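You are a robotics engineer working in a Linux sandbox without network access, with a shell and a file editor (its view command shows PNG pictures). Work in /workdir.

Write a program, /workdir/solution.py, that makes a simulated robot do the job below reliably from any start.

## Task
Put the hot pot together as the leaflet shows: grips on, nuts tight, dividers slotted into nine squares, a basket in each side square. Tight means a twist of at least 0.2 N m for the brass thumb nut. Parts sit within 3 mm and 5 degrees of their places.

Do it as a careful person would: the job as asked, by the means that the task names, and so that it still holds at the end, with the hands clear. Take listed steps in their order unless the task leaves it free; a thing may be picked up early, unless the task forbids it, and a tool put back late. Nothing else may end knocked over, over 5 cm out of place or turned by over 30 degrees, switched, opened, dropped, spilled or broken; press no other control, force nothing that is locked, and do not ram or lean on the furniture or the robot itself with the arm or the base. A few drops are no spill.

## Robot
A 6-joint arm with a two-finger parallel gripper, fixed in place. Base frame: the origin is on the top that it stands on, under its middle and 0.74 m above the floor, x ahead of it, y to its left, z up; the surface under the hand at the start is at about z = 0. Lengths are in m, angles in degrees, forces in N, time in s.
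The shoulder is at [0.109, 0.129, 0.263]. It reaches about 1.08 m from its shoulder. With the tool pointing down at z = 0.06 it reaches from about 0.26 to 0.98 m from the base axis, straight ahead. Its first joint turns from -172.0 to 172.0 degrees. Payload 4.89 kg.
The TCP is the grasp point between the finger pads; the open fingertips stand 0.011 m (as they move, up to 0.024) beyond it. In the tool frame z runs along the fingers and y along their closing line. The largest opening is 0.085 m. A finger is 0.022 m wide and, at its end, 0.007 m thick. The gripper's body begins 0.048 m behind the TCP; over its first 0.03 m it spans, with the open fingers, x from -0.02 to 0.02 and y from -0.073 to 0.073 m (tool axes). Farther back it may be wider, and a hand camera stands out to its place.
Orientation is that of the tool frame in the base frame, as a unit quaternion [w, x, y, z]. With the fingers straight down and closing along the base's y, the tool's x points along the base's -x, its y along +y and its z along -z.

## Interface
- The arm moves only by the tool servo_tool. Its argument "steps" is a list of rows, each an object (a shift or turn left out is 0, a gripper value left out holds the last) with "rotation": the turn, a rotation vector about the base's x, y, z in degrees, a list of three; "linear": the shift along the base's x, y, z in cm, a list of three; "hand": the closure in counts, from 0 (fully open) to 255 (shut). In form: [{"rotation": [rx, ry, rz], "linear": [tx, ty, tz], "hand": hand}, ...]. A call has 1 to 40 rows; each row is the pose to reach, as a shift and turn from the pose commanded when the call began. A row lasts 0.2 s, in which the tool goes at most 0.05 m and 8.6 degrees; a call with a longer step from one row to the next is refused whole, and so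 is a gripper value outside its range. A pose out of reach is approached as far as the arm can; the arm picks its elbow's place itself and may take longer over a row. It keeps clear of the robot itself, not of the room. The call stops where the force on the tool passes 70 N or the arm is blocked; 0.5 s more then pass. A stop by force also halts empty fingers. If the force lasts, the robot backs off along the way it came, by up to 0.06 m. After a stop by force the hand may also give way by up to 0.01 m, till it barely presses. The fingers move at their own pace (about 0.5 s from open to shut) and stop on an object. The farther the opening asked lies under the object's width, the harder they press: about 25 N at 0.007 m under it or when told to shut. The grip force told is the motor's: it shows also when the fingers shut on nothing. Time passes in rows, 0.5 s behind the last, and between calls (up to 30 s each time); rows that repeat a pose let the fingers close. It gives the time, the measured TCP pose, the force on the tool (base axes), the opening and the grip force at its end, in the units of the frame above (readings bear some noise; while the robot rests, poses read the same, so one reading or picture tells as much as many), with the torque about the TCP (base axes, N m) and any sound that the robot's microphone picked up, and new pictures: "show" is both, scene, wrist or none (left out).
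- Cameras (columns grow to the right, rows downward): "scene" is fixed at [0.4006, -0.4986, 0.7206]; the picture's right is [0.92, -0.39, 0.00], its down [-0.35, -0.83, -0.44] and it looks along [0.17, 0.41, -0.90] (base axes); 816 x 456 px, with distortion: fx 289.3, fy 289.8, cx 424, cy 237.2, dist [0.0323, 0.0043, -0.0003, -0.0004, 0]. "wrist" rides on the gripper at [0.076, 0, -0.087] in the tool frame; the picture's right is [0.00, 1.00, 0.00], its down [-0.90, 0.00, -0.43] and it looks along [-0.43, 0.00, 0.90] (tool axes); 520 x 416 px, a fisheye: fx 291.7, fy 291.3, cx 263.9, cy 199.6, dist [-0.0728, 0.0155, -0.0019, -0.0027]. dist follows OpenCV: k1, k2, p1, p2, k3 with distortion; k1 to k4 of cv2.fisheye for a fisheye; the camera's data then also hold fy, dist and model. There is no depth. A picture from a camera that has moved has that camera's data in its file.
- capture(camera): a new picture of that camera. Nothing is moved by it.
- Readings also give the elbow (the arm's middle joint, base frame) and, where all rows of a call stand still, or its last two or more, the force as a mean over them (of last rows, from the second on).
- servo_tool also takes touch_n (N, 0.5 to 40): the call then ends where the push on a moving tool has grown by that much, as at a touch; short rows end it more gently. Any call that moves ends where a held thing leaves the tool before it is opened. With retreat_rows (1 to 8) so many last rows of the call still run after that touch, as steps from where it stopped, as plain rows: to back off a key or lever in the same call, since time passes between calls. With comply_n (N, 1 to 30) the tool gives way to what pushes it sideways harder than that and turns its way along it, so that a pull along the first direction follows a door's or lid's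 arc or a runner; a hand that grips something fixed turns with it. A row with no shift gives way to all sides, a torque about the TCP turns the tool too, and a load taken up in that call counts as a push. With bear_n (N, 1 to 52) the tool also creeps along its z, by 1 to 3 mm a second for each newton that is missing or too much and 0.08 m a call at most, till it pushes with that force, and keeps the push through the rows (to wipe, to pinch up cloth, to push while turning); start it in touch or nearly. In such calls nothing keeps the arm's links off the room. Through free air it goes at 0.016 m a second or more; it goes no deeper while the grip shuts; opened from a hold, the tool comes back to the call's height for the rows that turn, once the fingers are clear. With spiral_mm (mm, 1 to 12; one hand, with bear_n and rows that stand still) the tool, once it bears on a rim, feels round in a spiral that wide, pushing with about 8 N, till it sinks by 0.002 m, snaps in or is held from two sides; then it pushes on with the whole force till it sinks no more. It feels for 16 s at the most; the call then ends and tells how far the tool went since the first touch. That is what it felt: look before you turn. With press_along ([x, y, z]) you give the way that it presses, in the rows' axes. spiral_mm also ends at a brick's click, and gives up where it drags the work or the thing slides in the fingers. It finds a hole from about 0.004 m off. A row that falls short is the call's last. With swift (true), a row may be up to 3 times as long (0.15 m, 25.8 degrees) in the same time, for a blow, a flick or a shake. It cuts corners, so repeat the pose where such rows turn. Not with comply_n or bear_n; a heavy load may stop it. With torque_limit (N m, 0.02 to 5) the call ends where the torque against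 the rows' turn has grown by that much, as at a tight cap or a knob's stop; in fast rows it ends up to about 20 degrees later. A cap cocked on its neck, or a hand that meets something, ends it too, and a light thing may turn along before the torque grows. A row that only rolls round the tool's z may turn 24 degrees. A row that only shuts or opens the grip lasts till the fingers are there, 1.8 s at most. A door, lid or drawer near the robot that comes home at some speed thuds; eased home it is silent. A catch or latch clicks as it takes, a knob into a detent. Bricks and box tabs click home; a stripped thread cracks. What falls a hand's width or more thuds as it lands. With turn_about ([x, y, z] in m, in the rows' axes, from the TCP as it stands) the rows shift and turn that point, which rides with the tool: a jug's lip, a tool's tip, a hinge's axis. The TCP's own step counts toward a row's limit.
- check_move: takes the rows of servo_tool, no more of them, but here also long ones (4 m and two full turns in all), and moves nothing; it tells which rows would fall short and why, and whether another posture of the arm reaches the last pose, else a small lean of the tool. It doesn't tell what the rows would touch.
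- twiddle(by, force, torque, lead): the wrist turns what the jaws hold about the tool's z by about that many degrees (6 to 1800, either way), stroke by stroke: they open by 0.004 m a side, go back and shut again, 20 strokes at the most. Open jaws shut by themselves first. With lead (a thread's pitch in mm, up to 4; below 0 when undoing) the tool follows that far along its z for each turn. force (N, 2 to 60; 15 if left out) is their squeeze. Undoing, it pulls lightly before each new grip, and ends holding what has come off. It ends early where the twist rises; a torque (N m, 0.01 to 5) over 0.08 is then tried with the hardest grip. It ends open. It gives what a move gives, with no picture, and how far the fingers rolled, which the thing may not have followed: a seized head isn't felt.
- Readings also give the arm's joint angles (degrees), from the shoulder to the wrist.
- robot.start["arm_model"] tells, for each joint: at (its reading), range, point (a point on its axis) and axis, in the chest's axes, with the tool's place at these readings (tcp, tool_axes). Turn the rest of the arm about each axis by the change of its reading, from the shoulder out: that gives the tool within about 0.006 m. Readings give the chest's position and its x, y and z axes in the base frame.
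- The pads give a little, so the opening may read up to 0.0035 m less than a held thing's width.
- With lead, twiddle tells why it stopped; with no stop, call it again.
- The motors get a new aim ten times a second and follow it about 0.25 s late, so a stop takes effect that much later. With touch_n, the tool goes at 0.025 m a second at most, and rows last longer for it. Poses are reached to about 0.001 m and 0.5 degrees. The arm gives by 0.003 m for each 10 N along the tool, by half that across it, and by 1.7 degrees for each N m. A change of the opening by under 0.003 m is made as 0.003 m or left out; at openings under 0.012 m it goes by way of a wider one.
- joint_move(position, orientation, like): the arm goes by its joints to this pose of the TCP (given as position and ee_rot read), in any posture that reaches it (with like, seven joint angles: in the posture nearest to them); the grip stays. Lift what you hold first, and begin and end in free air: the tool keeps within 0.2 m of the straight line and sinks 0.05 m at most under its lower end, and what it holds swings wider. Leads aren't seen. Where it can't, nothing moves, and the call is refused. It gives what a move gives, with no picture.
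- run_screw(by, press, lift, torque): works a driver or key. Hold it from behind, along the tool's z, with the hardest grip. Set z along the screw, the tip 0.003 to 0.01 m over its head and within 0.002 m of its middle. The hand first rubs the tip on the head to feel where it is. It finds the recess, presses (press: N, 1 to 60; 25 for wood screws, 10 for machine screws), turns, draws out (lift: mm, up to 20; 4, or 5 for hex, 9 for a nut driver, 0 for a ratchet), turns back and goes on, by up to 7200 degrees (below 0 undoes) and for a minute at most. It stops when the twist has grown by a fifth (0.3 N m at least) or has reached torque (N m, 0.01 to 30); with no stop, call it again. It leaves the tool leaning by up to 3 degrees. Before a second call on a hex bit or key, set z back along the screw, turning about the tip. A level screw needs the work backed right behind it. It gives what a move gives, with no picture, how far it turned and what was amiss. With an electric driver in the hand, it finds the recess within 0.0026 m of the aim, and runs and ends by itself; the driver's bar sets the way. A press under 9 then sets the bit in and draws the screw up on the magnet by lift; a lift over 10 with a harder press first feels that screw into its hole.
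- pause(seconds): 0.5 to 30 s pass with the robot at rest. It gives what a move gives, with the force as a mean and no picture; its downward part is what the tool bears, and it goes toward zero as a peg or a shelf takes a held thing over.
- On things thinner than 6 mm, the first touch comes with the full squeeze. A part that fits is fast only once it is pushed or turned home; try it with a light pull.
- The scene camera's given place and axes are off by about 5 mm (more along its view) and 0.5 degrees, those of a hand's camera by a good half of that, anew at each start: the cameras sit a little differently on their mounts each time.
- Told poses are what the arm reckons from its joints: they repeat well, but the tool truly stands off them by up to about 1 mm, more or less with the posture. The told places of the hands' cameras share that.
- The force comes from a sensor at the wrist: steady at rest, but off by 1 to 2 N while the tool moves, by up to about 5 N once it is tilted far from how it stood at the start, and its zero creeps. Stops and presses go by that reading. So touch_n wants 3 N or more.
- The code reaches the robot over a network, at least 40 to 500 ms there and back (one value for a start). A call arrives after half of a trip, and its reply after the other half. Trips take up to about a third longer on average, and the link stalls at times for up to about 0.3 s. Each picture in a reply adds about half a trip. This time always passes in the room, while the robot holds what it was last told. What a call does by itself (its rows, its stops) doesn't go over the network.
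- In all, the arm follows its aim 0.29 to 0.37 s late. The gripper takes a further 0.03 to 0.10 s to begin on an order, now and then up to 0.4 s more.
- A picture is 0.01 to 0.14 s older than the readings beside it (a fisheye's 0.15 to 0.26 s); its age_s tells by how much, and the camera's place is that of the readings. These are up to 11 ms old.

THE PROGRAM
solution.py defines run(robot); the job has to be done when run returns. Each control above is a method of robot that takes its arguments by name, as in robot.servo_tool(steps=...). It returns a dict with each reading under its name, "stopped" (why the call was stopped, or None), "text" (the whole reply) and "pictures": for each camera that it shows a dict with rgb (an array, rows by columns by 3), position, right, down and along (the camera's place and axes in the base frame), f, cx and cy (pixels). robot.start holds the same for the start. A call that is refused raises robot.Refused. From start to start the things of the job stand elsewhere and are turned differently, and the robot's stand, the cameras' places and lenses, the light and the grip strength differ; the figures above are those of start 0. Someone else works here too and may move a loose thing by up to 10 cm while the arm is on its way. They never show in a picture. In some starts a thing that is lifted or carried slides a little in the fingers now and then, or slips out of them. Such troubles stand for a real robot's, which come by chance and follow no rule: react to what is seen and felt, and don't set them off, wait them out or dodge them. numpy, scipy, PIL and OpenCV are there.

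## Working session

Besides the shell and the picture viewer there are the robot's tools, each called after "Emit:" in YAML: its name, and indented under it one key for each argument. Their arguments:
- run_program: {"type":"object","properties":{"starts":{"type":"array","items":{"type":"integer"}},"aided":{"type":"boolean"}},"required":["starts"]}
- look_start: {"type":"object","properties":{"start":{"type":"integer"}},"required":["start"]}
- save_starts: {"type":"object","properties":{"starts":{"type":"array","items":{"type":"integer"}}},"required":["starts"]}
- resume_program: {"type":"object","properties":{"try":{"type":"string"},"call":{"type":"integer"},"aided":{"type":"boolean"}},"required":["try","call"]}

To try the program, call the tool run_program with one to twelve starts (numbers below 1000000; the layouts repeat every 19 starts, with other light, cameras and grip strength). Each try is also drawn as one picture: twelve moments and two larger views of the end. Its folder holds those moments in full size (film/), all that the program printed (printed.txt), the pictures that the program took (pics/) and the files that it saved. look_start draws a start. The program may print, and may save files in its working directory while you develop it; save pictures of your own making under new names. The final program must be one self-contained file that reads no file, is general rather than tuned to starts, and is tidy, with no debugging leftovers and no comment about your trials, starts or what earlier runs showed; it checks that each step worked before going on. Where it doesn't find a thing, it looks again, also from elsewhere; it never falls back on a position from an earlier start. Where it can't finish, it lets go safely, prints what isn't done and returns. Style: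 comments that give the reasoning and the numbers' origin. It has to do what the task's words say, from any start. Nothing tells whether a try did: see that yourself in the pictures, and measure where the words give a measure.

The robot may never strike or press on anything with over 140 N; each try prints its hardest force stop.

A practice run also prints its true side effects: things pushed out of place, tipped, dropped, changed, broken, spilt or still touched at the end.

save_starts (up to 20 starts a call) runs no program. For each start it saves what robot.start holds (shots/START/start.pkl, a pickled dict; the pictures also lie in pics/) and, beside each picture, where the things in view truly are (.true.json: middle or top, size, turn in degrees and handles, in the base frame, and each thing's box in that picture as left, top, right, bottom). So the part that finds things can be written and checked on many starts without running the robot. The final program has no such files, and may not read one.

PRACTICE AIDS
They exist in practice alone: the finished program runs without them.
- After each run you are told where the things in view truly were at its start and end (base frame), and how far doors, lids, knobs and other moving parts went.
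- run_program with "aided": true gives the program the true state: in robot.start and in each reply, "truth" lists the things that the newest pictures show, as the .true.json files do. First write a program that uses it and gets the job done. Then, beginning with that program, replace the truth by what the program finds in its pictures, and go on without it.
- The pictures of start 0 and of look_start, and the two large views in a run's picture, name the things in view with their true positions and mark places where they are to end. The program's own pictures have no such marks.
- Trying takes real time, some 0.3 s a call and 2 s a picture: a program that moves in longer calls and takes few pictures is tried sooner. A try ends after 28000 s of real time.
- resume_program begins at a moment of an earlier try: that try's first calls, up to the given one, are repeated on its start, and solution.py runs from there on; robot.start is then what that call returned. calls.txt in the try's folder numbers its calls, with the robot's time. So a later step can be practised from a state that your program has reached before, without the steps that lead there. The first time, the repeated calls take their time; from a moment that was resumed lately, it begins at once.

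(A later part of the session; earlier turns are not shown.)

```bash
cd /workdir; cat dev/src/00_head.py dev/src/05_parts.py dev/src/10_camera.py
```

```text
"""Puts the nine-square hot pot together in the leaflet's order.

Lengths are in metres, angles in degrees, all in the base frame unless said otherwise.
A tool pose is [x, y, z, yaw, pitch, roll]: the hand camera looks towards the heading `yaw` and
the jaws close across it; `pitch` leans the fingers from straight down towards that heading, and
`roll` leans them to its right.
"""
import copy
import functools
import itertools
import math

import cv2
import numpy as np
from scipy import ndimage
from scipy.optimize import least_squares
from scipy.spatial.transform import Rotation

UP = np.array([0.0, 0.0, 1.0])


class Trouble(Exception):
    """A step did not go as it should; the message says what was seen or felt."""


class NoWay(Trouble):
    """A move was not begun, since the arm would not get there freely."""


class Dropped(Trouble):
    """What the hand held has left it."""


def unit(v):
    return v / np.linalg.norm(v, axis=-1, keepdims=True)


def wrap(angle, period=360.0):
    return (angle + period / 2) % period - period / 2


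def heading(yaw):
    a = np.radians(yaw)
    return np.stack([np.cos(a), np.sin(a), np.zeros_like(a)], -1)


def bearing(v):
    return np.degrees(np.arctan2(v[..., 1], v[..., 0]))


def level_axes(yaw):
    return np.stack([heading(yaw), heading(yaw + 90.0), UP], -1)


def tool_axes(pose):
    """The tool's x, y and z as columns, for one pose or for many."""
    ahead, left = heading(pose[..., 3]), heading(pose[..., 3] + 90.0)
    pitch, roll = np.radians(pose[..., 4:5]), np.radians(pose[..., 5:6])
    down = ahead * np.sin(pitch) - UP * np.cos(pitch)
    return np.stack([-ahead * np.cos(pitch) - UP * np.sin(pitch), left * np.cos(roll) + down * np.sin(roll),
                     down * np.cos(roll) - left * np.sin(roll)], -1)


def make_pose(point, yaw, pitch=0.0, roll=0.0):
    return np.array([*point, yaw, pitch, roll], float)


def pose_of(point, axes):
    x, y, z = axes.T
    return make_pose(point, bearing(-x), *np.degrees([math.asin(-x[2]), math.atan2(-y[2], -z[2])]))


def shifted(pose, by):
    return pose + [*by, 0.0, 0.0, 0.0]


def raised(pose, by):
    return shifted(pose, by * UP)


# ---------------------------------------------------------------------------------- the parts
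# Sizes as measured in the hand camera's pictures. A thing's origin is the middle of its foot and
# its x runs along its length; the pot's x runs through both lugs.

RIM_RADIUS, RIM_TOP, POT_FLOOR = 0.1158, 0.0717, 0.004
LUG_END, LUG_HALF_WIDTH, LUG_TOP = 0.160, 0.033, 0.058
STUD_X, STUD_TOP = 0.146, 0.084
GRIP_HALF, GRIP_HEIGHT, HOLE_PITCH = (0.040, 0.014), 0.014, 0.025
NUT_RADIUS, NUT_COLLAR, NUT_HEIGHT = 0.0125, 0.004, 0.014
NUT_TOP = LUG_TOP + GRIP_HEIGHT + NUT_HEIGHT   # once it is tight
DIVIDER_HALF, DIVIDER_HEIGHT, SLOT_X = 0.103, 0.058, 0.036
RACK_TOP = 0.068                               # of the dividers that stand in it
BASKET_RADIUS, BASKET_RIM = 0.027, 0.0514
KNOB_RADIUS, KNOB_FOOT, KNOB_TOP = 0.0076, 0.079, 0.111
SQUARE_X = 0.0737                              # midway between a divider and the pot's wall
LEAFLET_HALF, LEAFLET_TOP, LEAFLET_DEPTH = 0.21, 0.265, 0.195


class Thing:
    def __init__(self, kind, place, axes):
        self.kind, self.place, self.axes = kind, np.array(place, float), axes

    @property
    def yaw(self):
        return bearing(self.axes[:, 1]) - 90.0

    def point(self, local):
        return self.place + np.asarray(local, float) @ self.axes.T

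    def moved(self, change):
        """A copy shifted and turned (radians) along its own axes."""
        return Thing(self.kind, self.point(change[:3]),
                     self.axes @ Rotation.from_rotvec(change[3:6]).as_matrix())


def upright(kind, place, yaw):
    return Thing(kind, place, level_axes(yaw))


def box(half_x, half_y, low, high):
    return np.array(list(itertools.product((-half_x, half_x), (-half_y, half_y), (low, high))))


def rings(*levels):
    """Points round a turned body, given as (radius, height) pairs."""
    return np.vstack([radius * heading(np.arange(0.0, 360.0, 15.0)) + height * UP for radius, height in levels])


# The coloured body of each small part, as points of its convex hull.
BODIES = {"grip": box(*GRIP_HALF, 0.0, GRIP_HEIGHT),
          "nut": rings((0.006, 0.0), (NUT_RADIUS, NUT_COLLAR), (NUT_RADIUS, NUT_HEIGHT)),
          "basket": rings((0.004, KNOB_FOOT), (KNOB_RADIUS, KNOB_FOOT + 0.006), (KNOB_RADIUS, KNOB_TOP - 0.006), (0.004, KNOB_TOP))}


# ---------------------------------------------------------------------------------- pictures

TABLE_RGB = np.array([128.0, 150.0, 128.0])    # balancing the table to this makes the steel grey


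class View:
    """One picture with its camera model, its colours balanced on the green table."""

    def __init__(self, picture, opening=0.085, mount=np.zeros(6)):
        self.told_place = np.array(picture["position"], float)
        axes = np.array([picture["right"], picture["down"], picture["along"]], float).T
        self.told_axes = Rotation.from_matrix(axes).as_matrix()
        self.focal = np.array([picture["f"], picture.get("fy", picture["f"])])
        self.middle = np.array([picture["cx"], picture["cy"]])
        self.lens = np.array(picture.get("dist", np.zeros(4)), float)
        self.fisheye = picture.get("model") == "fisheye"
        self.set_mount(mount)

        rgb = picture["rgb"].astype(np.float32)
        self.burnt = rgb.max(-1) > 250
        r, g, b = np.moveaxis(rgb, -1, 0)
        table = (g - (r + b) / 2 > 0.09 * g) & (g > 1.03 * r) & (g > 50)
        if table.sum() > 500:
            rgb *= (TABLE_RGB / np.median(rgb[table], axis=0)).astype(np.float32)
        self.rgb = rgb
        self.free = self.unhidden(opening) if self.fisheye else np.ones_like(table)

    def set_mount(self, mount):
        """`mount`: the camera's shift and turn (radians) off its told place, in its own axes."""
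        self.place = self.told_place + self.told_axes @ mount[:3]
        self.axes = self.told_axes @ Rotation.from_rotvec(mount[3:]).as_matrix()

    def unhidden(self, opening):
        """Pixels inside the fisheye's circle that the fingers leave free (their outline as it
        shows in the hand camera's pictures, a few pixels wider)."""
        row, col = np.indices(self.rgb.shape[:2])
        side = np.abs(col - self.middle[0])
        beside = side - (44 + 1300 * opening)
        between = (side < 1060 * opening - 8) & (row < 358)
        outside = (beside > 0) & (row < 282 + 0.4 * beside)
        ahead = row < 226 + 210 * opening
        return (np.hypot(side, row - self.middle[1]) < 286) & (ahead | between | outside)

    def without(self, bodies):
        """A copy that is blind where these convex bodies (each a set of points) show."""
        hidden = np.zeros(self.free.shape, np.uint8)
        for body in bodies:
            cv2.fillConvexPoly(hidden, cv2.convexHull(self.project(body).round().astype(np.int32)), 1)
        view = copy.copy(self)
        view.free = self.free & (cv2.dilate(hidden, np.ones((7, 7), np.uint8)) == 0)
        return view

    def project(self, points):
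        q = (points - self.place) @ self.axes
        across = np.hypot(q[..., 0], q[..., 1]) + 1e-12
        angle = np.minimum(np.arctan2(across, q[..., 2]), 1.3)    # beyond any picture's corner
        t = angle if self.fisheye else np.tan(angle)
        terms = self.lens if self.fisheye else self.lens[:2]
        radius = t * np.polyval([*terms[::-1], 1.0], t * t)
        return q[..., :2] * (radius / across)[..., None] * self.focal + self.middle

    def read(self, image, points):
        """Values of `image` where a grid of points shows; NaN where the camera sees nothing."""
        return self.at(image, self.project(points))

    def at(self, image, pixels):
        image = np.where(self.free, image, np.nan).astype(np.float32)
        return cv2.remap(image, pixels.astype(np.float32), None, cv2.INTER_LINEAR,
                         borderValue=math.nan)

    def looks(self):
        """How much each pixel looks like each material, from 0 to 1. The limits lie between the
        materials' hues, which hold in shade. As (warm, yellow): table (-0.14, 0.14), steel (0, 0),
        grip (0.31, 0.23), rack (0.18, 0.27), brass (0.18, 0.58), a basket's knob (0.63, 0.18)."""
        r, g, b = np.moveaxis(cv2.GaussianBlur(self.rgb, (3, 3), 0.6) + 4.0, -1, 0)
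        warm, yellow = (r - g) / np.maximum(r, g), (g - b) / np.maximum(g, b)
        grey = ramp(warm, -0.09, -0.04) * ramp(warm, 0.16, 0.10) * ramp(np.abs(yellow), 0.17, 0.11)
        return {"table": ramp(warm, -0.04, -0.09) * ramp(yellow, 0.02, 0.07),
                "steel": grey * ramp(g, 35.0, 50.0),
                "paper": grey * ramp(g, 90.0, 130.0),
                "wood": ramp(warm, 0.14, 0.22) * ramp(np.abs(warm - yellow - 0.08), 0.19, 0.12),
                "rack": ramp(warm, 0.03, 0.09) * ramp(np.abs(warm - yellow + 0.09), 0.19, 0.12) * ramp(yellow, 0.12, 0.18),
                "brass": ramp(yellow - warm, 0.20, 0.30) * ramp(warm, -0.06, 0.0),
                "red": ramp(warm - yellow, 0.20, 0.32) * ramp(warm, 0.25, 0.35)}


def ramp(value, zero_at, one_at):
    return np.clip((value - zero_at) / (one_at - zero_at), 0.0, 1.0)
```

```bash
cd /workdir; cat dev/src/20_world.py dev/src/30_arm.py
```

```text
# ---------------------------------------------------------------------------------- the room

# The arm's lengths, from the joint places in robot.start["arm_model"].
SHOULDER = np.array([0.06, 0.0, 0.263])        # on the first joint's axis
UPPER_ARM, FOREARM, WRIST_LINK, HAND_LENGTH = 0.425, 0.392, 0.100, 0.242
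SIDE_OFFSET = 0.134                            # the hand stands this far left of the arm's plane
STRETCH = (0.160, 0.803)                       # shoulder to wrist, short of the elbow's limits
WRIST_TURN = 168.0                             # the last joint stops at 175


def finger_reach(opening):
    """How far the fingertips stand beyond the TCP: they swing on a 57 mm link, from 11 mm when
    open to 24 mm when shut."""
    return math.sqrt(0.05715 ** 2 - (opening / 2 - 0.0049) ** 2) - 0.033


def hand_balls(opening):
    """Balls (x, y, z, radius in the tool's axes) that cover the fingers, the body and the camera."""
    tip, half = finger_reach(opening) + 0.001, opening / 2
    finger = [(0.007, half + 0.0035, tip - 0.004, 0.0045), (-0.007, half + 0.0035, tip - 0.004, 0.0045),
              (0.0, half + 0.005, tip - 0.022, 0.012), (0.0, half + 0.015, tip - 0.048, 0.019),
              (0.0, half / 2 + 0.038, tip - 0.072, 0.020), (0.0, 0.053, -0.070, 0.022)]
    body = [(0.0, 0.0, -0.072, 0.025), (0.0, 0.0, -0.115, 0.045), (0.0, 0.0, -0.170, 0.045),
            (0.082, 0.0, -0.090, 0.033), (0.055, 0.0, -0.115, 0.020), (-0.044, 0.0, -0.100, 0.036)]
    return np.array(finger + [(x, -y, z, r) for x, y, z, r in finger] + body)


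def posture(poses):
    """For tool poses: how far each lies within reach (below 0: out of it), the first joint's
    angle, and balls that cover the arm's links with the elbow up."""
    axes = tool_axes(poses)
    hand, ahead = axes[..., 2], -axes[..., 0]
    wrist = poses[:, :3] - HAND_LENGTH * hand
    out = wrist - SHOULDER
    radius = np.maximum(np.hypot(out[:, 0], out[:, 1]), SIDE_OFFSET + 1e-6)
    swing = bearing(out) - np.degrees(np.arcsin(SIDE_OFFSET / radius))
    forward, left = heading(swing), heading(swing + 90.0)
    link = unit(np.cross(hand, left))
    knuckle = wrist - WRIST_LINK * link
    u, v = ((knuckle - SHOULDER) * forward).sum(1), knuckle[:, 2] - SHOULDER[2]
    stretch = np.hypot(u, v)
    roll = np.degrees(np.arctan2((np.cross(link, ahead) * hand).sum(1), (link * ahead).sum(1)))
    spare = np.min([stretch - STRETCH[0], STRETCH[1] - stretch, u - 0.03,
                    (WRIST_TURN - np.abs(roll)) * 0.002], axis=0)

    cosine = (UPPER_ARM ** 2 + stretch ** 2 - FOREARM ** 2) / (2 * UPPER_ARM * stretch)
    rise = (np.arctan2(v, u) + np.arccos(np.clip(cosine, -1, 1)))[:, None]
    elbow = SHOULDER + UPPER_ARM * (np.cos(rise) * forward + np.sin(rise) * UP)
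    forearm_end = knuckle - SIDE_OFFSET * left
    centres = [wrist, knuckle]
    centres += [elbow + t * (forearm_end - elbow) for t in np.linspace(0, 1, 7)]
    centres += [SHOULDER + t * (elbow - SHOULDER) + SIDE_OFFSET * left for t in np.linspace(0.2, 1, 5)]
    return spare, swing, np.stack(centres, 1)


# The radii of those balls: joint housings, and the thinner tubes between them.
LINK_RADII = np.array([0.055, 0.062, 0.062, *[0.048] * 5, *[0.062] * 6])


def block(centre, yaw, half_x, half_y, top, rounding=0.0):
    """An upright obstacle: a rectangle grown by `rounding`, from the table up to `top`."""
    return [centre[0], centre[1], yaw, half_x, half_y, top, rounding]


STAND = [block((0.02, -0.04), 0.0, 0.135, 0.17, 0.10),     # the plate that the robot stands on
         block((-0.08, -0.165), 0.0, 0.0, 0.0, 1.2, 0.025)]    # and the pole on its corner
COLUMN = [block(SHOULDER, 0.0, 0.0, 0.0, 0.34, 0.085)]     # the robot's own foot


def blocks_of(thing):
    place, yaw = thing.place, thing.yaw
    if thing.kind == "leaflet":
        # A tent, as a stair of blocks, and the room's wall, which may stand right behind it.
        # The wall is a wide curve here, since the leaflet may stand a few degrees askew to it.
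        steps = [(0.165 * k / 10, LEAFLET_TOP * (k + 1) / 10) for k in range(10)]
        return ([block(thing.point([(front + LEAFLET_DEPTH) / 2, 0, 0]), yaw, (LEAFLET_DEPTH - front) / 2,
                       LEAFLET_HALF + 0.01, top) for front, top in steps]
                + [block(thing.point([LEAFLET_DEPTH + 2.0, 0, 0]), yaw, 0.0, 0.0, 3.0, 2.0)])
    if thing.kind.startswith("pot"):
        return [block(place, yaw, 0.0, 0.0, RIM_TOP, RIM_RADIUS)] + [
            block(thing.point([x, 0, 0]), yaw, *GRIP_HALF[::-1], NUT_TOP) for x in (STUD_X, -STUD_X)]
    shapes = {"rack": [(0.0, 0.0, RACK_TOP, 0.125)],
              "divider": [(DIVIDER_HALF, 0.001, RACK_TOP, 0.0)],
              "grip": [(*GRIP_HALF, GRIP_HEIGHT, 0.0)],
              "nut": [(0.0, 0.0, NUT_HEIGHT, NUT_RADIUS)],
              "basket": [(0.0, 0.0, BASKET_RIM, BASKET_RADIUS), (0.0, 0.0, KNOB_TOP + place[2], KNOB_RADIUS)]}
    return [block(place, yaw, *shape) for shape in shapes[thing.kind]]


def load_balls(held):
    """Balls that cover a held thing, whose place and axes are given in the tool's."""
    local = {"grip": [(x, 0.0, 0.014, 0.015) for x in (-0.028, 0.0, 0.028)],
             "nut": [(0.0, 0.0, 0.013, 0.014)],
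             "basket": [(0.0, 0.0, 0.026, 0.032)],
             "divider": [(x, 0.0, 0.015, 0.016) for x in np.linspace(-0.09, 0.09, 7)]}[held.kind]
    return np.array([[*held.point(ball[:3]), ball[3]] for ball in local])


def distance(points, blocks):
    """From each point to the nearest block; below 0 inside one."""
    x, y, yaw, half_x, half_y, top, rounding = np.array(blocks).T
    dx, dy = points[..., :1] - x, points[..., 1:2] - y
    c, s = np.cos(np.radians(yaw)), np.sin(np.radians(yaw))
    u, v = np.abs(dx * c + dy * s) - half_x, np.abs(dy * c - dx * s) - half_y
    flat = np.hypot(np.maximum(u, 0), np.maximum(v, 0)) + np.minimum(np.maximum(u, v), 0) - rounding
    over = points[..., 2:] - top
    return (np.hypot(np.maximum(flat, 0), np.maximum(over, 0))
            + np.minimum(np.maximum(flat, over), 0)).min(-1)


def clearance(poses, balls, blocks):
    """For each pose, the least gap from the hand (with its load) and the arm to the obstacles;
    a pose out of reach gets -1."""
    spare, _, links = posture(poses)
    centres = poses[:, None, :3] + np.einsum("nij,mj->nmi", tool_axes(poses), balls[:, :3])
    hand = distance(centres, blocks + STAND + COLUMN) - balls[:, 3]
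    arm = np.minimum(distance(links, blocks + STAND), links[..., 2]) - LINK_RADII
    # The fingertips are meant to come down to the table, the rest of the hand is not.
    table = np.where(balls[:, 2] < -0.015, centres[..., 2] - balls[:, 3], np.inf)
    return np.where(spare < 0, -1.0, np.min([hand.min(1), arm.min(1), table.min(1)], axis=0))


# ---------------------------------------------------------------------------------- moving

# Openings that the jaws reach at these closure counts, as the gripper reads them.
JAW_OPENINGS = [0.0, 0.0099, 0.0211, 0.0320, 0.0419, 0.0640, 0.0851]
JAW_COUNTS = [255, 224, 192, 160, 128, 64, 0]
ROW_SHIFT, ROW_TURN = 0.042, 7.0               # a row may go 0.05 m and 8.6 degrees


def to_polar(pose):
    """[radius, bearing, z, yaw from the arm's plane, pitch, roll] about the first joint. Paths that
    are straight in these terms neither cut through the base nor wind the wrist past its stop."""
    out = pose[:3] - SHOULDER
    swing = posture(pose[None])[1][0]
    yaw = swing + wrap(pose[3] - swing)
    return np.array([math.hypot(out[0], out[1]), bearing(out), pose[2], yaw - bearing(out), *pose[4:]])


def from_polar(polar):
    flat = SHOULDER + polar[:, :1] * heading(polar[:, 1])
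    return np.column_stack([flat[:, :2], polar[:, 2], polar[:, 3] + polar[:, 1], polar[:, 4:]])


def in_rows(dense):
    """Picks rows from a densely sampled path, starting and ending gently."""
    turns = Rotation.from_matrix(tool_axes(dense))
    cost = np.maximum(np.linalg.norm(np.diff(dense[:, :3], axis=0), axis=1) / ROW_SHIFT,
                      np.degrees((turns[1:] * turns[:-1].inv()).magnitude()) / ROW_TURN)
    along = np.concatenate([[0.0], np.cumsum(cost + 1e-9)])
    count = math.ceil(along[-1]) + 2
    pace = np.minimum(1.0, 0.4 * np.minimum(np.arange(count) + 1, count - np.arange(count)))
    at = np.cumsum(pace) / pace.sum() * along[-1]
    return np.column_stack([np.interp(at, along, column) for column in dense.T])


def polar_path(corners):
    legs = [from_polar(np.linspace(a, b, 30)) for a, b in zip(corners, corners[1:])]
    return in_rows(np.vstack(legs))


def above(polar, height):
    """A polar pose raised to `height`, and drawn in as far as the arm's reach then calls for."""
    if polar[2] >= height:
        return polar
    options = np.array([[polar[0] - inward, polar[1], height, *polar[3:]] for inward in np.arange(0.0, 0.1, 0.01)])
    return options[np.argmax(posture(from_polar(options))[0] > 0.002)]


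def route(start, goal, balls, blocks, lowest):
    """Rows that go up to at least `lowest`, across and down, 15 mm off everything (or as far off
    as the ends are); or None. Where no plain arc will do, the arm swings before or after it
    changes its reach, or swings and turns the hand at mid reach."""
    ends = clearance(np.array([start, goal]), balls, blocks)
    if ends[1] < 0:
        return None
    margin = np.clip(ends.min() - 0.002, 0.0, 0.015)
    a, b = to_polar(start), to_polar(goal)
    half = (a + b) / 2
    detours = ([], [(a[0], half)], [(b[0], half)], [(0.55, a), (0.55, b)], [(0.42, a), (0.42, b)],
               [(a[0], (a + half) / 2), (0.55, half), (0.55, b)])
    for detour, height in itertools.product(detours, lowest + np.array([0.0, 0.05, 0.12, 0.2])):
        over_a, over_b = above(a, height), above(b, height)
        level = max(over_a[2], over_b[2])
        rows = polar_path([a, over_a, *([radius, c[1], level, *c[3:]] for radius, c in detour), over_b, b])
        poses = np.vstack([rows, (rows[1:] + rows[:-1]) / 2])
        # From a start that is too close to something, the way has to lead steadily out.
        leaving = max(ends[0], -0.05) - 0.002 + 0.1 * np.linalg.norm(poses[:, :3] - start[:3], axis=1)
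        if (clearance(poses, balls, blocks) >= np.minimum(margin, leaving)).all():
            return rows
    return None


class Arm:
    """The robot's controls in terms of absolute poses."""

    def __init__(self, robot):
        self.robot = robot
        self.mount = np.zeros(6)
        self.bias = np.zeros(3)
        self.sightings = []
        self.take(robot.start)

    def take(self, reading):
        """Keeps a reading. Rows count from the last commanded pose, which is taken to be the
        measured one; so each move also works off the small error that the last one left."""
        self.reading = reading
        w, x, y, z = reading["ee_rot"]
        self.point = np.array(reading["position"], float) - self.bias
        self.axes = Rotation.from_quat([x, y, z, w]).as_matrix()
        self.opening = reading["opening"]
        return reading

    @property
    def pose(self):
        return pose_of(self.point, self.axes)

    def rows_to(self, poses):
        turns = Rotation.from_matrix(tool_axes(poses) @ self.axes.T)
        return [{"linear": ((pose[:3] - self.point) * 100).tolist(), "rotation": turn.tolist()}
                for pose, turn in zip(poses, turns.as_rotvec(degrees=True))]

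    def servo(self, rows, **options):
        """Runs the rows; returns why they were stopped, if they were."""
        stop = self.take(self.robot.servo_tool(steps=rows, **options))["stopped"] or ""
        if "left the tool" in stop:
            raise Dropped("it slipped out of the fingers")
        return stop

    def follow(self, poses, **options):
        """Runs through the poses and comes to rest. Only a touch that was asked for may stop it."""
        most = 22 if np.ptp(poses[:, 3]) > 90 else 39      # a call stays under half a turn
        for part in np.array_split(poses, math.ceil(len(poses) / most)):
            rows = self.rows_to(part)
            stop = self.servo(rows + rows[-1:], **options)
            if "force" in stop and "touch_n" in options:
                return True
            if stop or "out of reach" in self.reading["text"]:
                raise Trouble(f"a move ended early: {stop or 'out of reach'}")
        return False

    def offset_to(self, goal):
        offset = goal - self.pose
        offset[3] = wrap(offset[3])
        return offset

    def straight(self, goal):
        self.follow(in_rows(self.pose + np.linspace(0, self.offset_to(goal), 10)))

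    def settle_on(self, goal):
        """Long moves end up to 1 mm and 0.5 degrees off; short ones take most of that away."""
        for _ in range(4):
            offset = self.offset_to(goal)
            if np.abs(offset[:3]).max() < 0.00025 and np.abs(offset[3:]).max() < 0.15:
                break
            self.straight(goal)

    def feel(self, goal, force, pace=0.002):
        """A slow straight move (`pace` a row, as a stop takes effect 0.3 s late) that ends at a
        touch; tells whether it did."""
        offset = self.offset_to(goal)
        count = min(39, math.ceil(np.linalg.norm(offset[:3]) / pace + 0.1))
        return self.follow(self.pose + np.linspace(0, offset, count + 1)[1:], touch_n=force)

    def jaws(self, opening):
        count = float(np.interp(opening, JAW_OPENINGS, JAW_COUNTS))
        self.servo([{"hand": count}] * 3)
        return self.opening

    def look(self):
        """A picture from the hand, after a rest longer than the picture's age."""
        self.servo([{}] * 2, show="wrist")
        view = View(self.reading["pictures"]["wrist"], self.opening, self.mount)
        self.sightings.append((view.told_axes, self.reading["position"] - view.told_place))
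        return view

    def find_bias(self):
        """The told places of the tool and of its camera disagree by up to a millimetre, the same
        way all over the table. Pictures taken all ways round tell that from the fixed step
        between the two; from here on the tool is read in the camera's terms."""
        design = np.vstack([np.hstack([axes, np.eye(3)[:, :2]]) for axes, _ in self.sightings])
        steps = np.concatenate([step for _, step in self.sightings])
        self.bias[:2] = np.linalg.lstsq(design, steps, rcond=None)[0][3:]
        self.take(self.reading)
```

```bash
cd /workdir; cat dev/src/40_find.py dev/src/50_measure.py
```

```text
# ---------------------------------------------------------------------------------- finding

class Plan:
    """A square of the table seen from above, put together from several pictures. What lies at
    the plan's height is sharp in it; other things are smeared, differently by each picture."""

    def __init__(self, views, centre, half, height, cell):
        ticks = np.arange(-half, half + cell / 2, cell)
        x, y = np.meshgrid(ticks + centre[0], ticks + centre[1])
        self.points = np.stack([x, y, np.full_like(x, height)], -1)
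        self.cell = cell
        self.sights = []
        for view in views:
            sight = view.place - self.points
            steepness = sight[..., 2] / np.linalg.norm(sight, axis=-1)
            self.sights.append((view, view.project(self.points), steepness ** 6))

    def share(self, material):
        """The material's share in each cell, steep pictures counting most; 0 where none shows."""
        total, weights = 0.0, 1e-9
        for view, pixels, weight in self.sights:
            value = view.at(view.looks[material], pixels)
            total = total + np.nan_to_num(value) * weight
            weights = weights + np.isfinite(value) * weight
        return (total / weights).astype(np.float32)

    def mean_over(self, image, shape, reach, yaw):
        """The mean of `image` over a shape (a test of x, y) laid on every cell, turned by `yaw`."""
        count = math.ceil(reach / self.cell)
        x, y = np.meshgrid(*[np.arange(-3 * count - 1, 3 * count + 2) * self.cell / 3] * 2)
        c, s = math.cos(math.radians(yaw)), math.sin(math.radians(yaw))
        fine = shape(x * c + y * s, y * c - x * s).astype(np.float32)
        kernel = cv2.resize(fine, (2 * count + 1,) * 2, interpolation=cv2.INTER_AREA)
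        return cv2.filter2D(image, -1, kernel / kernel.sum(), borderType=cv2.BORDER_CONSTANT)

    def peaks(self, score_at, yaws, least, apart, allowed=True):
        """The best places and turns by `score_at(yaw)`, as (score, [x, y, 0], yaw), best first."""
        scores = np.array([score_at(yaw) for yaw in yaws])
        best = scores.max(0) * allowed
        found = []
        while best.max() > least:
            at = np.unravel_index(best.argmax(), best.shape)
            found.append((float(best[at]), self.points[at] * [1, 1, 0], yaws[scores[:, at[0], at[1]].argmax()]))
            best[np.linalg.norm(self.points - self.points[at], axis=-1) < apart] = 0.0
        return found


def rectangle(half_x, half_y, middle_x=0.0):
    return lambda x, y: (np.abs(x - middle_x) < half_x) & (np.abs(y) < half_y)


def ring(inner, outer):
    return lambda x, y: (np.hypot(x, y) >= inner) & (np.hypot(x, y) < outer)


def frame(half_x, half_y, gap, width):
    outer = rectangle(half_x + gap + width, half_y + gap + width)
    return lambda x, y: outer(x, y) & ~rectangle(half_x + gap, half_y + gap)(x, y)


def spot_pots(views, centre, half):
    """Steel discs of the pot's size with the table round them and a lug on either side."""
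    plan = Plan(views, centre, half, 0.064, 0.005)
    steel, table = plan.share("steel"), plan.share("table")
    disc = plan.mean_over(steel, ring(0.0, 0.106), 0.11, 0.0) * plan.mean_over(table, ring(0.121, 0.14), 0.14, 0.0)

    def score(yaw):
        lugs = plan.mean_over(steel, lambda x, y: rectangle(0.02, 0.033, 0.14)(np.abs(x), y), 0.165, yaw)
        return disc * (1.0 + lugs) / 2

    return plan.peaks(score, np.arange(0.0, 180.0, 4.0), 0.2, 0.15)


def spot_leaflets(views, pot):
    """The leaflet's lower edge, 0.42 long: paper behind it, table before it and past its ends
    (which tells it from the table's own edge). The yaw points from that edge to the back."""
    plan = Plan(views, pot, 0.6, 0.0, 0.005)
    paper, table = plan.share("paper"), plan.share("table")

    def past_ends(x, y):
        return rectangle(0.015, 0.245, 0.015)(x, y) & (np.abs(y) > 0.215)

    def score(yaw):
        return (plan.mean_over(paper, rectangle(0.015, 0.21, 0.015), 0.215, yaw)
                * plan.mean_over(table, rectangle(0.015, 0.21, -0.015), 0.215, yaw)
                * (0.3 + 0.7 * plan.mean_over(table, past_ends, 0.25, yaw))
                * ((plan.points - pot) @ heading(yaw) > 0.12))

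    near = np.linalg.norm(plan.points - pot, axis=-1) < 0.35
    return plan.peaks(score, np.arange(0.0, 360.0, 3.0), 0.35, 0.3, near)


# What each loose thing shows from above: material, height, its shape, a band round it that is
# free of that material, and the reach of both.
PATCHES = {"grip": ("wood", 0.012, rectangle(0.038, 0.012), frame(0.040, 0.014, 0.006, 0.008), 0.062),
           "nut": ("brass", 0.011, ring(0.003, 0.012), ring(0.020, 0.028), 0.028),
           "basket": ("red", 0.098, ring(0.0, 0.007), ring(0.020, 0.028), 0.028),
           "rack": ("rack", 0.020, ring(0.0, 0.060), ring(0.130, 0.160), 0.160)}


def spot_parts(views, kind, centre, half, blocks):
    """Things of a kind that lie clear of these obstacles. The table has to show round them,
    which rules out the leaflet's drawings and the furniture."""
    material, height, shape, band, reach = PATCHES[kind]
    plan = Plan(views, centre, half + reach, height, 0.006 if kind == "rack" else 0.002)
    stuff = plan.share(material)
    allowed = plan.mean_over(plan.share("table"), band, reach, 0.0) > 0.25
    allowed &= np.linalg.norm((plan.points - centre)[..., :2], axis=-1) < half
    if blocks:
        allowed[allowed] = distance(plan.points[allowed] * [1, 1, 0], blocks) > 0.006

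    def score(yaw):
        return plan.mean_over(stuff, shape, reach, yaw) - plan.mean_over(stuff, band, reach, yaw)

    yaws = np.arange(0.0, 180.0, 6.0) if kind == "grip" else [0.0]
    return plan.peaks(score, yaws, 0.4, 0.75 * reach, allowed)


def spot_dividers(views, rack):
    """The dividers' faces mirror the table and the rack, but their top edges show as grey lines."""
    plan = Plan(views, rack, 0.2, RACK_TOP, 0.001)
    steel = plan.share("steel")

    def score(yaw):
        return (plan.mean_over(steel, rectangle(0.101, 0.0013), 0.11, yaw)
                - plan.mean_over(steel, frame(0.101, 0.0013, 0.003, 0.005), 0.11, yaw))

    near = np.linalg.norm((plan.points - rack)[..., :2], axis=-1) < 0.11
    rough = plan.peaks(score, np.arange(0.0, 180.0, 2.0), 0.12, 1.0, near)
    if not rough:
        return []
    found = []
    for peak in plan.peaks(score, rough[0][2] + np.arange(-3.0, 3.1, 0.5), 0.3, 0.02, near):
        # A line also fits fairly well when shifted along itself; keep the best on each line.
        if all(abs((peak[1] - other[1]) @ heading(other[2] + 90.0)) > 0.015 for other in found):
            found.append(peak)
    return found


# ---------------------------------------------------------------------------------- measuring

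def circle(radius, count, middle_x=0.0):
    """Points on a level circle, and the outward direction at each."""
    out = heading(np.arange(count) * 360.0 / count)
    return out * radius + [middle_x, 0.0, 0.0], out


def sides(start, end, outward, count):
    """Points on a level line and on its mirror image through the origin."""
    points, out = np.linspace([*start, 0.0], [*end, 0.0], count), np.tile([*outward, 0.0], (count, 1))
    return np.vstack([points, -points]), np.vstack([out, -out])


def silhouette(eye, curve, low, high, rounding=0.0):
    """The outline of an upright prism with rounded edges: its lower edge where a side faces the
    eye, else its upper one. Rows of (point, direction along the edge, direction outward)."""
    points, out = curve
    facing = ((eye - points) * out).sum(1) > 0
    core = points - rounding * out + np.where(facing, low + rounding, high - rounding)[:, None] * UP
    along = np.cross(UP, out)
    normal = unit(np.cross(along, core - eye))
    normal *= np.sign((normal * out).sum(1))[:, None]
    return np.stack([core + rounding * normal, along, normal], 1)


def hole(eye, radius, middle_x, top):
    points, out = circle(radius, 16, middle_x)
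    return silhouette(eye, (points, -out), top, top)


def pot_outline(eye, grips):
    """The rim where the table shows behind it, and what is bare of the lugs. The first grip
    goes on the lug at +x."""
    points, out = circle(RIM_RADIUS, 180)
    clear = (out @ eye < RIM_RADIUS - 0.016) & (np.abs(points[:, 1]) > LUG_HALF_WIDTH)
    curves = [sides((0.121, y), (0.157, y), (0, np.sign(y)), 28) for y in (LUG_HALF_WIDTH, -LUG_HALF_WIDTH)]
    curves.append(sides((LUG_END, -0.029), (LUG_END, 0.029), (1, 0), 24))
    lugs = np.vstack([silhouette(eye, curve, LUG_TOP - 0.003, LUG_TOP) for curve in curves])
    x = lugs[:, 0, 0]
    bare = (np.abs(x) < STUD_X - GRIP_HALF[1] - 0.002) | (grips == 0) | ((grips == 1) & (x < 0))
    return np.vstack([silhouette(eye, (points[clear], out[clear]), 0.0, RIM_TOP, 0.0064), lugs[bare]])


def grip_outline(eye):
    x, y = GRIP_HALF
    curves = [sides((0.004 - x, y), (x - 0.004, y), (0, 1), 24), sides((x, 0.003 - y), (x, y - 0.003), (1, 0), 16)]
    return np.vstack([silhouette(eye, curve, 0.0, GRIP_HEIGHT) for curve in curves]
                     + [hole(eye, 0.0032 if k else 0.0036, k * HOLE_PITCH, GRIP_HEIGHT) for k in (-1, 0, 1)])


def nut_outline(eye):
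    return np.vstack([silhouette(eye, circle(NUT_RADIUS, 64), NUT_COLLAR, NUT_HEIGHT, 0.001),
                      hole(eye, 0.003, 0.0, NUT_HEIGHT)])


def knob_outline(eye):
    return silhouette(eye, circle(KNOB_RADIUS, 36), KNOB_FOOT, KNOB_TOP, 0.006)


def basket_outline(eye):
    rim = silhouette(eye, circle(BASKET_RADIUS, 96), BASKET_RIM - 0.0024, BASKET_RIM, 0.0012)
    return np.vstack([knob_outline(eye), rim])


# For each kind: its outline, a mix of red, green and blue that is higher on it than beside it,
# and the least step in that mix that counts as its edge (about a third of the step in good light).
NOT_GREEN = (0.5, -1.0, 0.5)
POT_KINDS = ("pot", "pot with one grip", "pot with two grips")
OUTLINES = {**{kind: (functools.partial(pot_outline, grips=grips), NOT_GREEN, 9.0)
               for grips, kind in enumerate(POT_KINDS)},
            "grip": (grip_outline, (1.0, -1.0, 0.0), 8.0),
            "nut": (nut_outline, (1.0, 0.0, -1.0), 14.0),
            "basket": (basket_outline, (1.0, -1.0, 0.0), 10.0),
            "knob": (knob_outline, (1.0, -1.0, 0.0), 15.0)}


def trace(view, thing, reach):
    """Looks for the thing's outline within `reach` pixels of where it should show. Returns the
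    outline's points that were found, the pixels and normals there, and how many were in sight."""
    outline, mix, least = OUTLINES[thing.kind]
    points, along, out = np.moveaxis(outline((view.place - thing.place) @ thing.axes), 1, 0)
    pixels = view.project(thing.point(points))
    tangent = unit(view.project(thing.point(points + 1e-4 * along)) - pixels)
    normal = tangent[:, ::-1] * [1, -1]
    normal *= np.sign(((view.project(thing.point(points + 1e-4 * out)) - pixels) * normal).sum(1))[:, None]

    offsets = np.arange(-reach - 4.0, reach + 4.1, 0.5)
    across = pixels[:, None] + normal[:, None] * offsets[:, None]
    image = np.where(view.burnt, np.nan, view.rgb @ np.float32(mix))
    profile = np.mean([view.at(image, across + side * tangent[:, None]) for side in (-1, 0, 1)], axis=0)
    in_sight = np.isfinite(profile[:, np.abs(offsets) < 4.1]).all(1)

    # The edge is the strongest step down; its place follows from the area under that step.
    windows = np.lib.stride_tricks.sliding_window_view(profile, 17, axis=1)
    drop = np.nan_to_num(windows[..., 2:8].mean(-1) - windows[..., 9:15].mean(-1), nan=-1.0)
    best = drop.argmax(1)
    window = windows[np.arange(len(best)), best]
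    inside, outside = window[:, 1:4].mean(1), window[:, 13:16].mean(1)
    step = np.maximum(inside - outside, 1e-6)
    shift = 0.5 * (((window[:, 4:13] - outside[:, None]) / step[:, None]).sum(1) - 4.5)
    found = (step > least) & (np.abs(shift) < 1.0)
    edges = pixels + normal * (offsets[best + 8] + shift)[:, None]
    return points[found], edges[found], normal[found], in_sight.sum()


def spread(x, y, z, about_x, about_y, about_z):
    """How far a thing may be from where it is thought to be, along and about its own axes."""
    return np.array([x, y, z, *np.radians([about_x, about_y, about_z])])


ON_TABLE = spread(0.02, 0.02, 0.0001, 0.005, 0.005, 10.0)
MOUNT = spread(0.003, 0.003, 0.003, 0.3, 0.3, 0.3)     # as the robot's description gives it


def fit(views, thing, leeway, reaches=(8, 4, 2), calibrate=False):
    """Moves a thing, and with `calibrate` also the camera's mount, till its outline lies on the
    edges in the pictures. Returns the thing, the share of the outline that then lies within a
    pixel of an edge, and the mount."""
    scale = np.concatenate([leeway, MOUNT]) if calibrate else leeway
    state = np.zeros(len(scale))
    for reach in reaches:
        traces = [trace(view, thing.moved(state * scale), reach) for view in views]

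        def misses(state):
            moved = thing.moved(state * scale)
            for view in views if calibrate else ():
                view.set_mount(state[6:] * MOUNT)
            return np.concatenate([((view.project(moved.point(points)) - edges) * normals).sum(1)
                                   for view, (points, edges, normals, _) in zip(views, traces)])

        def costs(state):
            # Edges are good to about half a pixel; those much farther off are someone else's.
            soft = max(0.5, reach / 5)
            miss = misses(state) / soft
            return np.concatenate([np.sign(miss) * np.sqrt(np.log1p(miss ** 2)), state])

        state = least_squares(costs, state, max_nfev=25).x
    share = (np.abs(misses(state)) < 1.0).sum() / max(20, sum(t[3] for t in traces))
    return thing.moved(state * scale), share, (state * scale)[6:]


def top_edge(view, divider, along):
    """Colours across a divider's top edge, 5 mm to either side, at these places along it. The
    band lies at the foot of the 3 mm chamfers, where the divider has its full length."""
    x, y = np.meshgrid(along, np.arange(-0.005, 0.0051, 0.0005))
    points = divider.point(np.stack([x, y, np.full_like(x, DIVIDER_HEIGHT - 0.003)], -1))
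    return np.stack([view.read(view.rgb[..., channel], points) for channel in range(3)], -1)


def divider_shift(view, divider, ends=(1, -1)):
    """How far along itself a divider stands from where it is thought to be, by the given ends of
    its top edge, and how plainly (0 to 1) they show. The edge differs from both its sides."""
    shifts = np.arange(-0.034, 0.0341, 0.00025)
    step = np.repeat([1.0, -1.0], 16) / 16             # 4 mm of edge, then 4 mm without
    scores = []
    for end in ends:
        band = top_edge(view, divider, end * DIVIDER_HALF + shifts)
        band = np.stack([band.mean(-1), 3.0 * band @ NOT_GREEN], -1)
        contrast = np.minimum(*[np.linalg.norm(band[7:14] - side, axis=-1) for side in (band[:7], band[14:])])
        shows = ramp(contrast.max(0), 12.0, 36.0)
        scores.append(np.nan_to_num(np.correlate(shows, end * step, "valid")))
    score = (np.mean(scores, 0) + np.min(scores, 0)) / 2
    best = score.argmax()
    return shifts[best + 15] + 0.000125, score[best]


def slot_depth(view, divider):
    """How much less blue the top edge is at the slots' places than beside them, as a share: an
    open slot shows the wooden rack."""
    def blue(places):
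        along = np.add.outer(places, [-0.001, 0.0, 0.001]).ravel()
        return np.nan_to_num(top_edge(view, divider, along)[6:15, :, 2]).max(0).mean()

    return np.mean([1.0 - blue([x]) / max(1.0, blue([x - 0.009, x + 0.009])) for x in (SLOT_X, -SLOT_X)])
```

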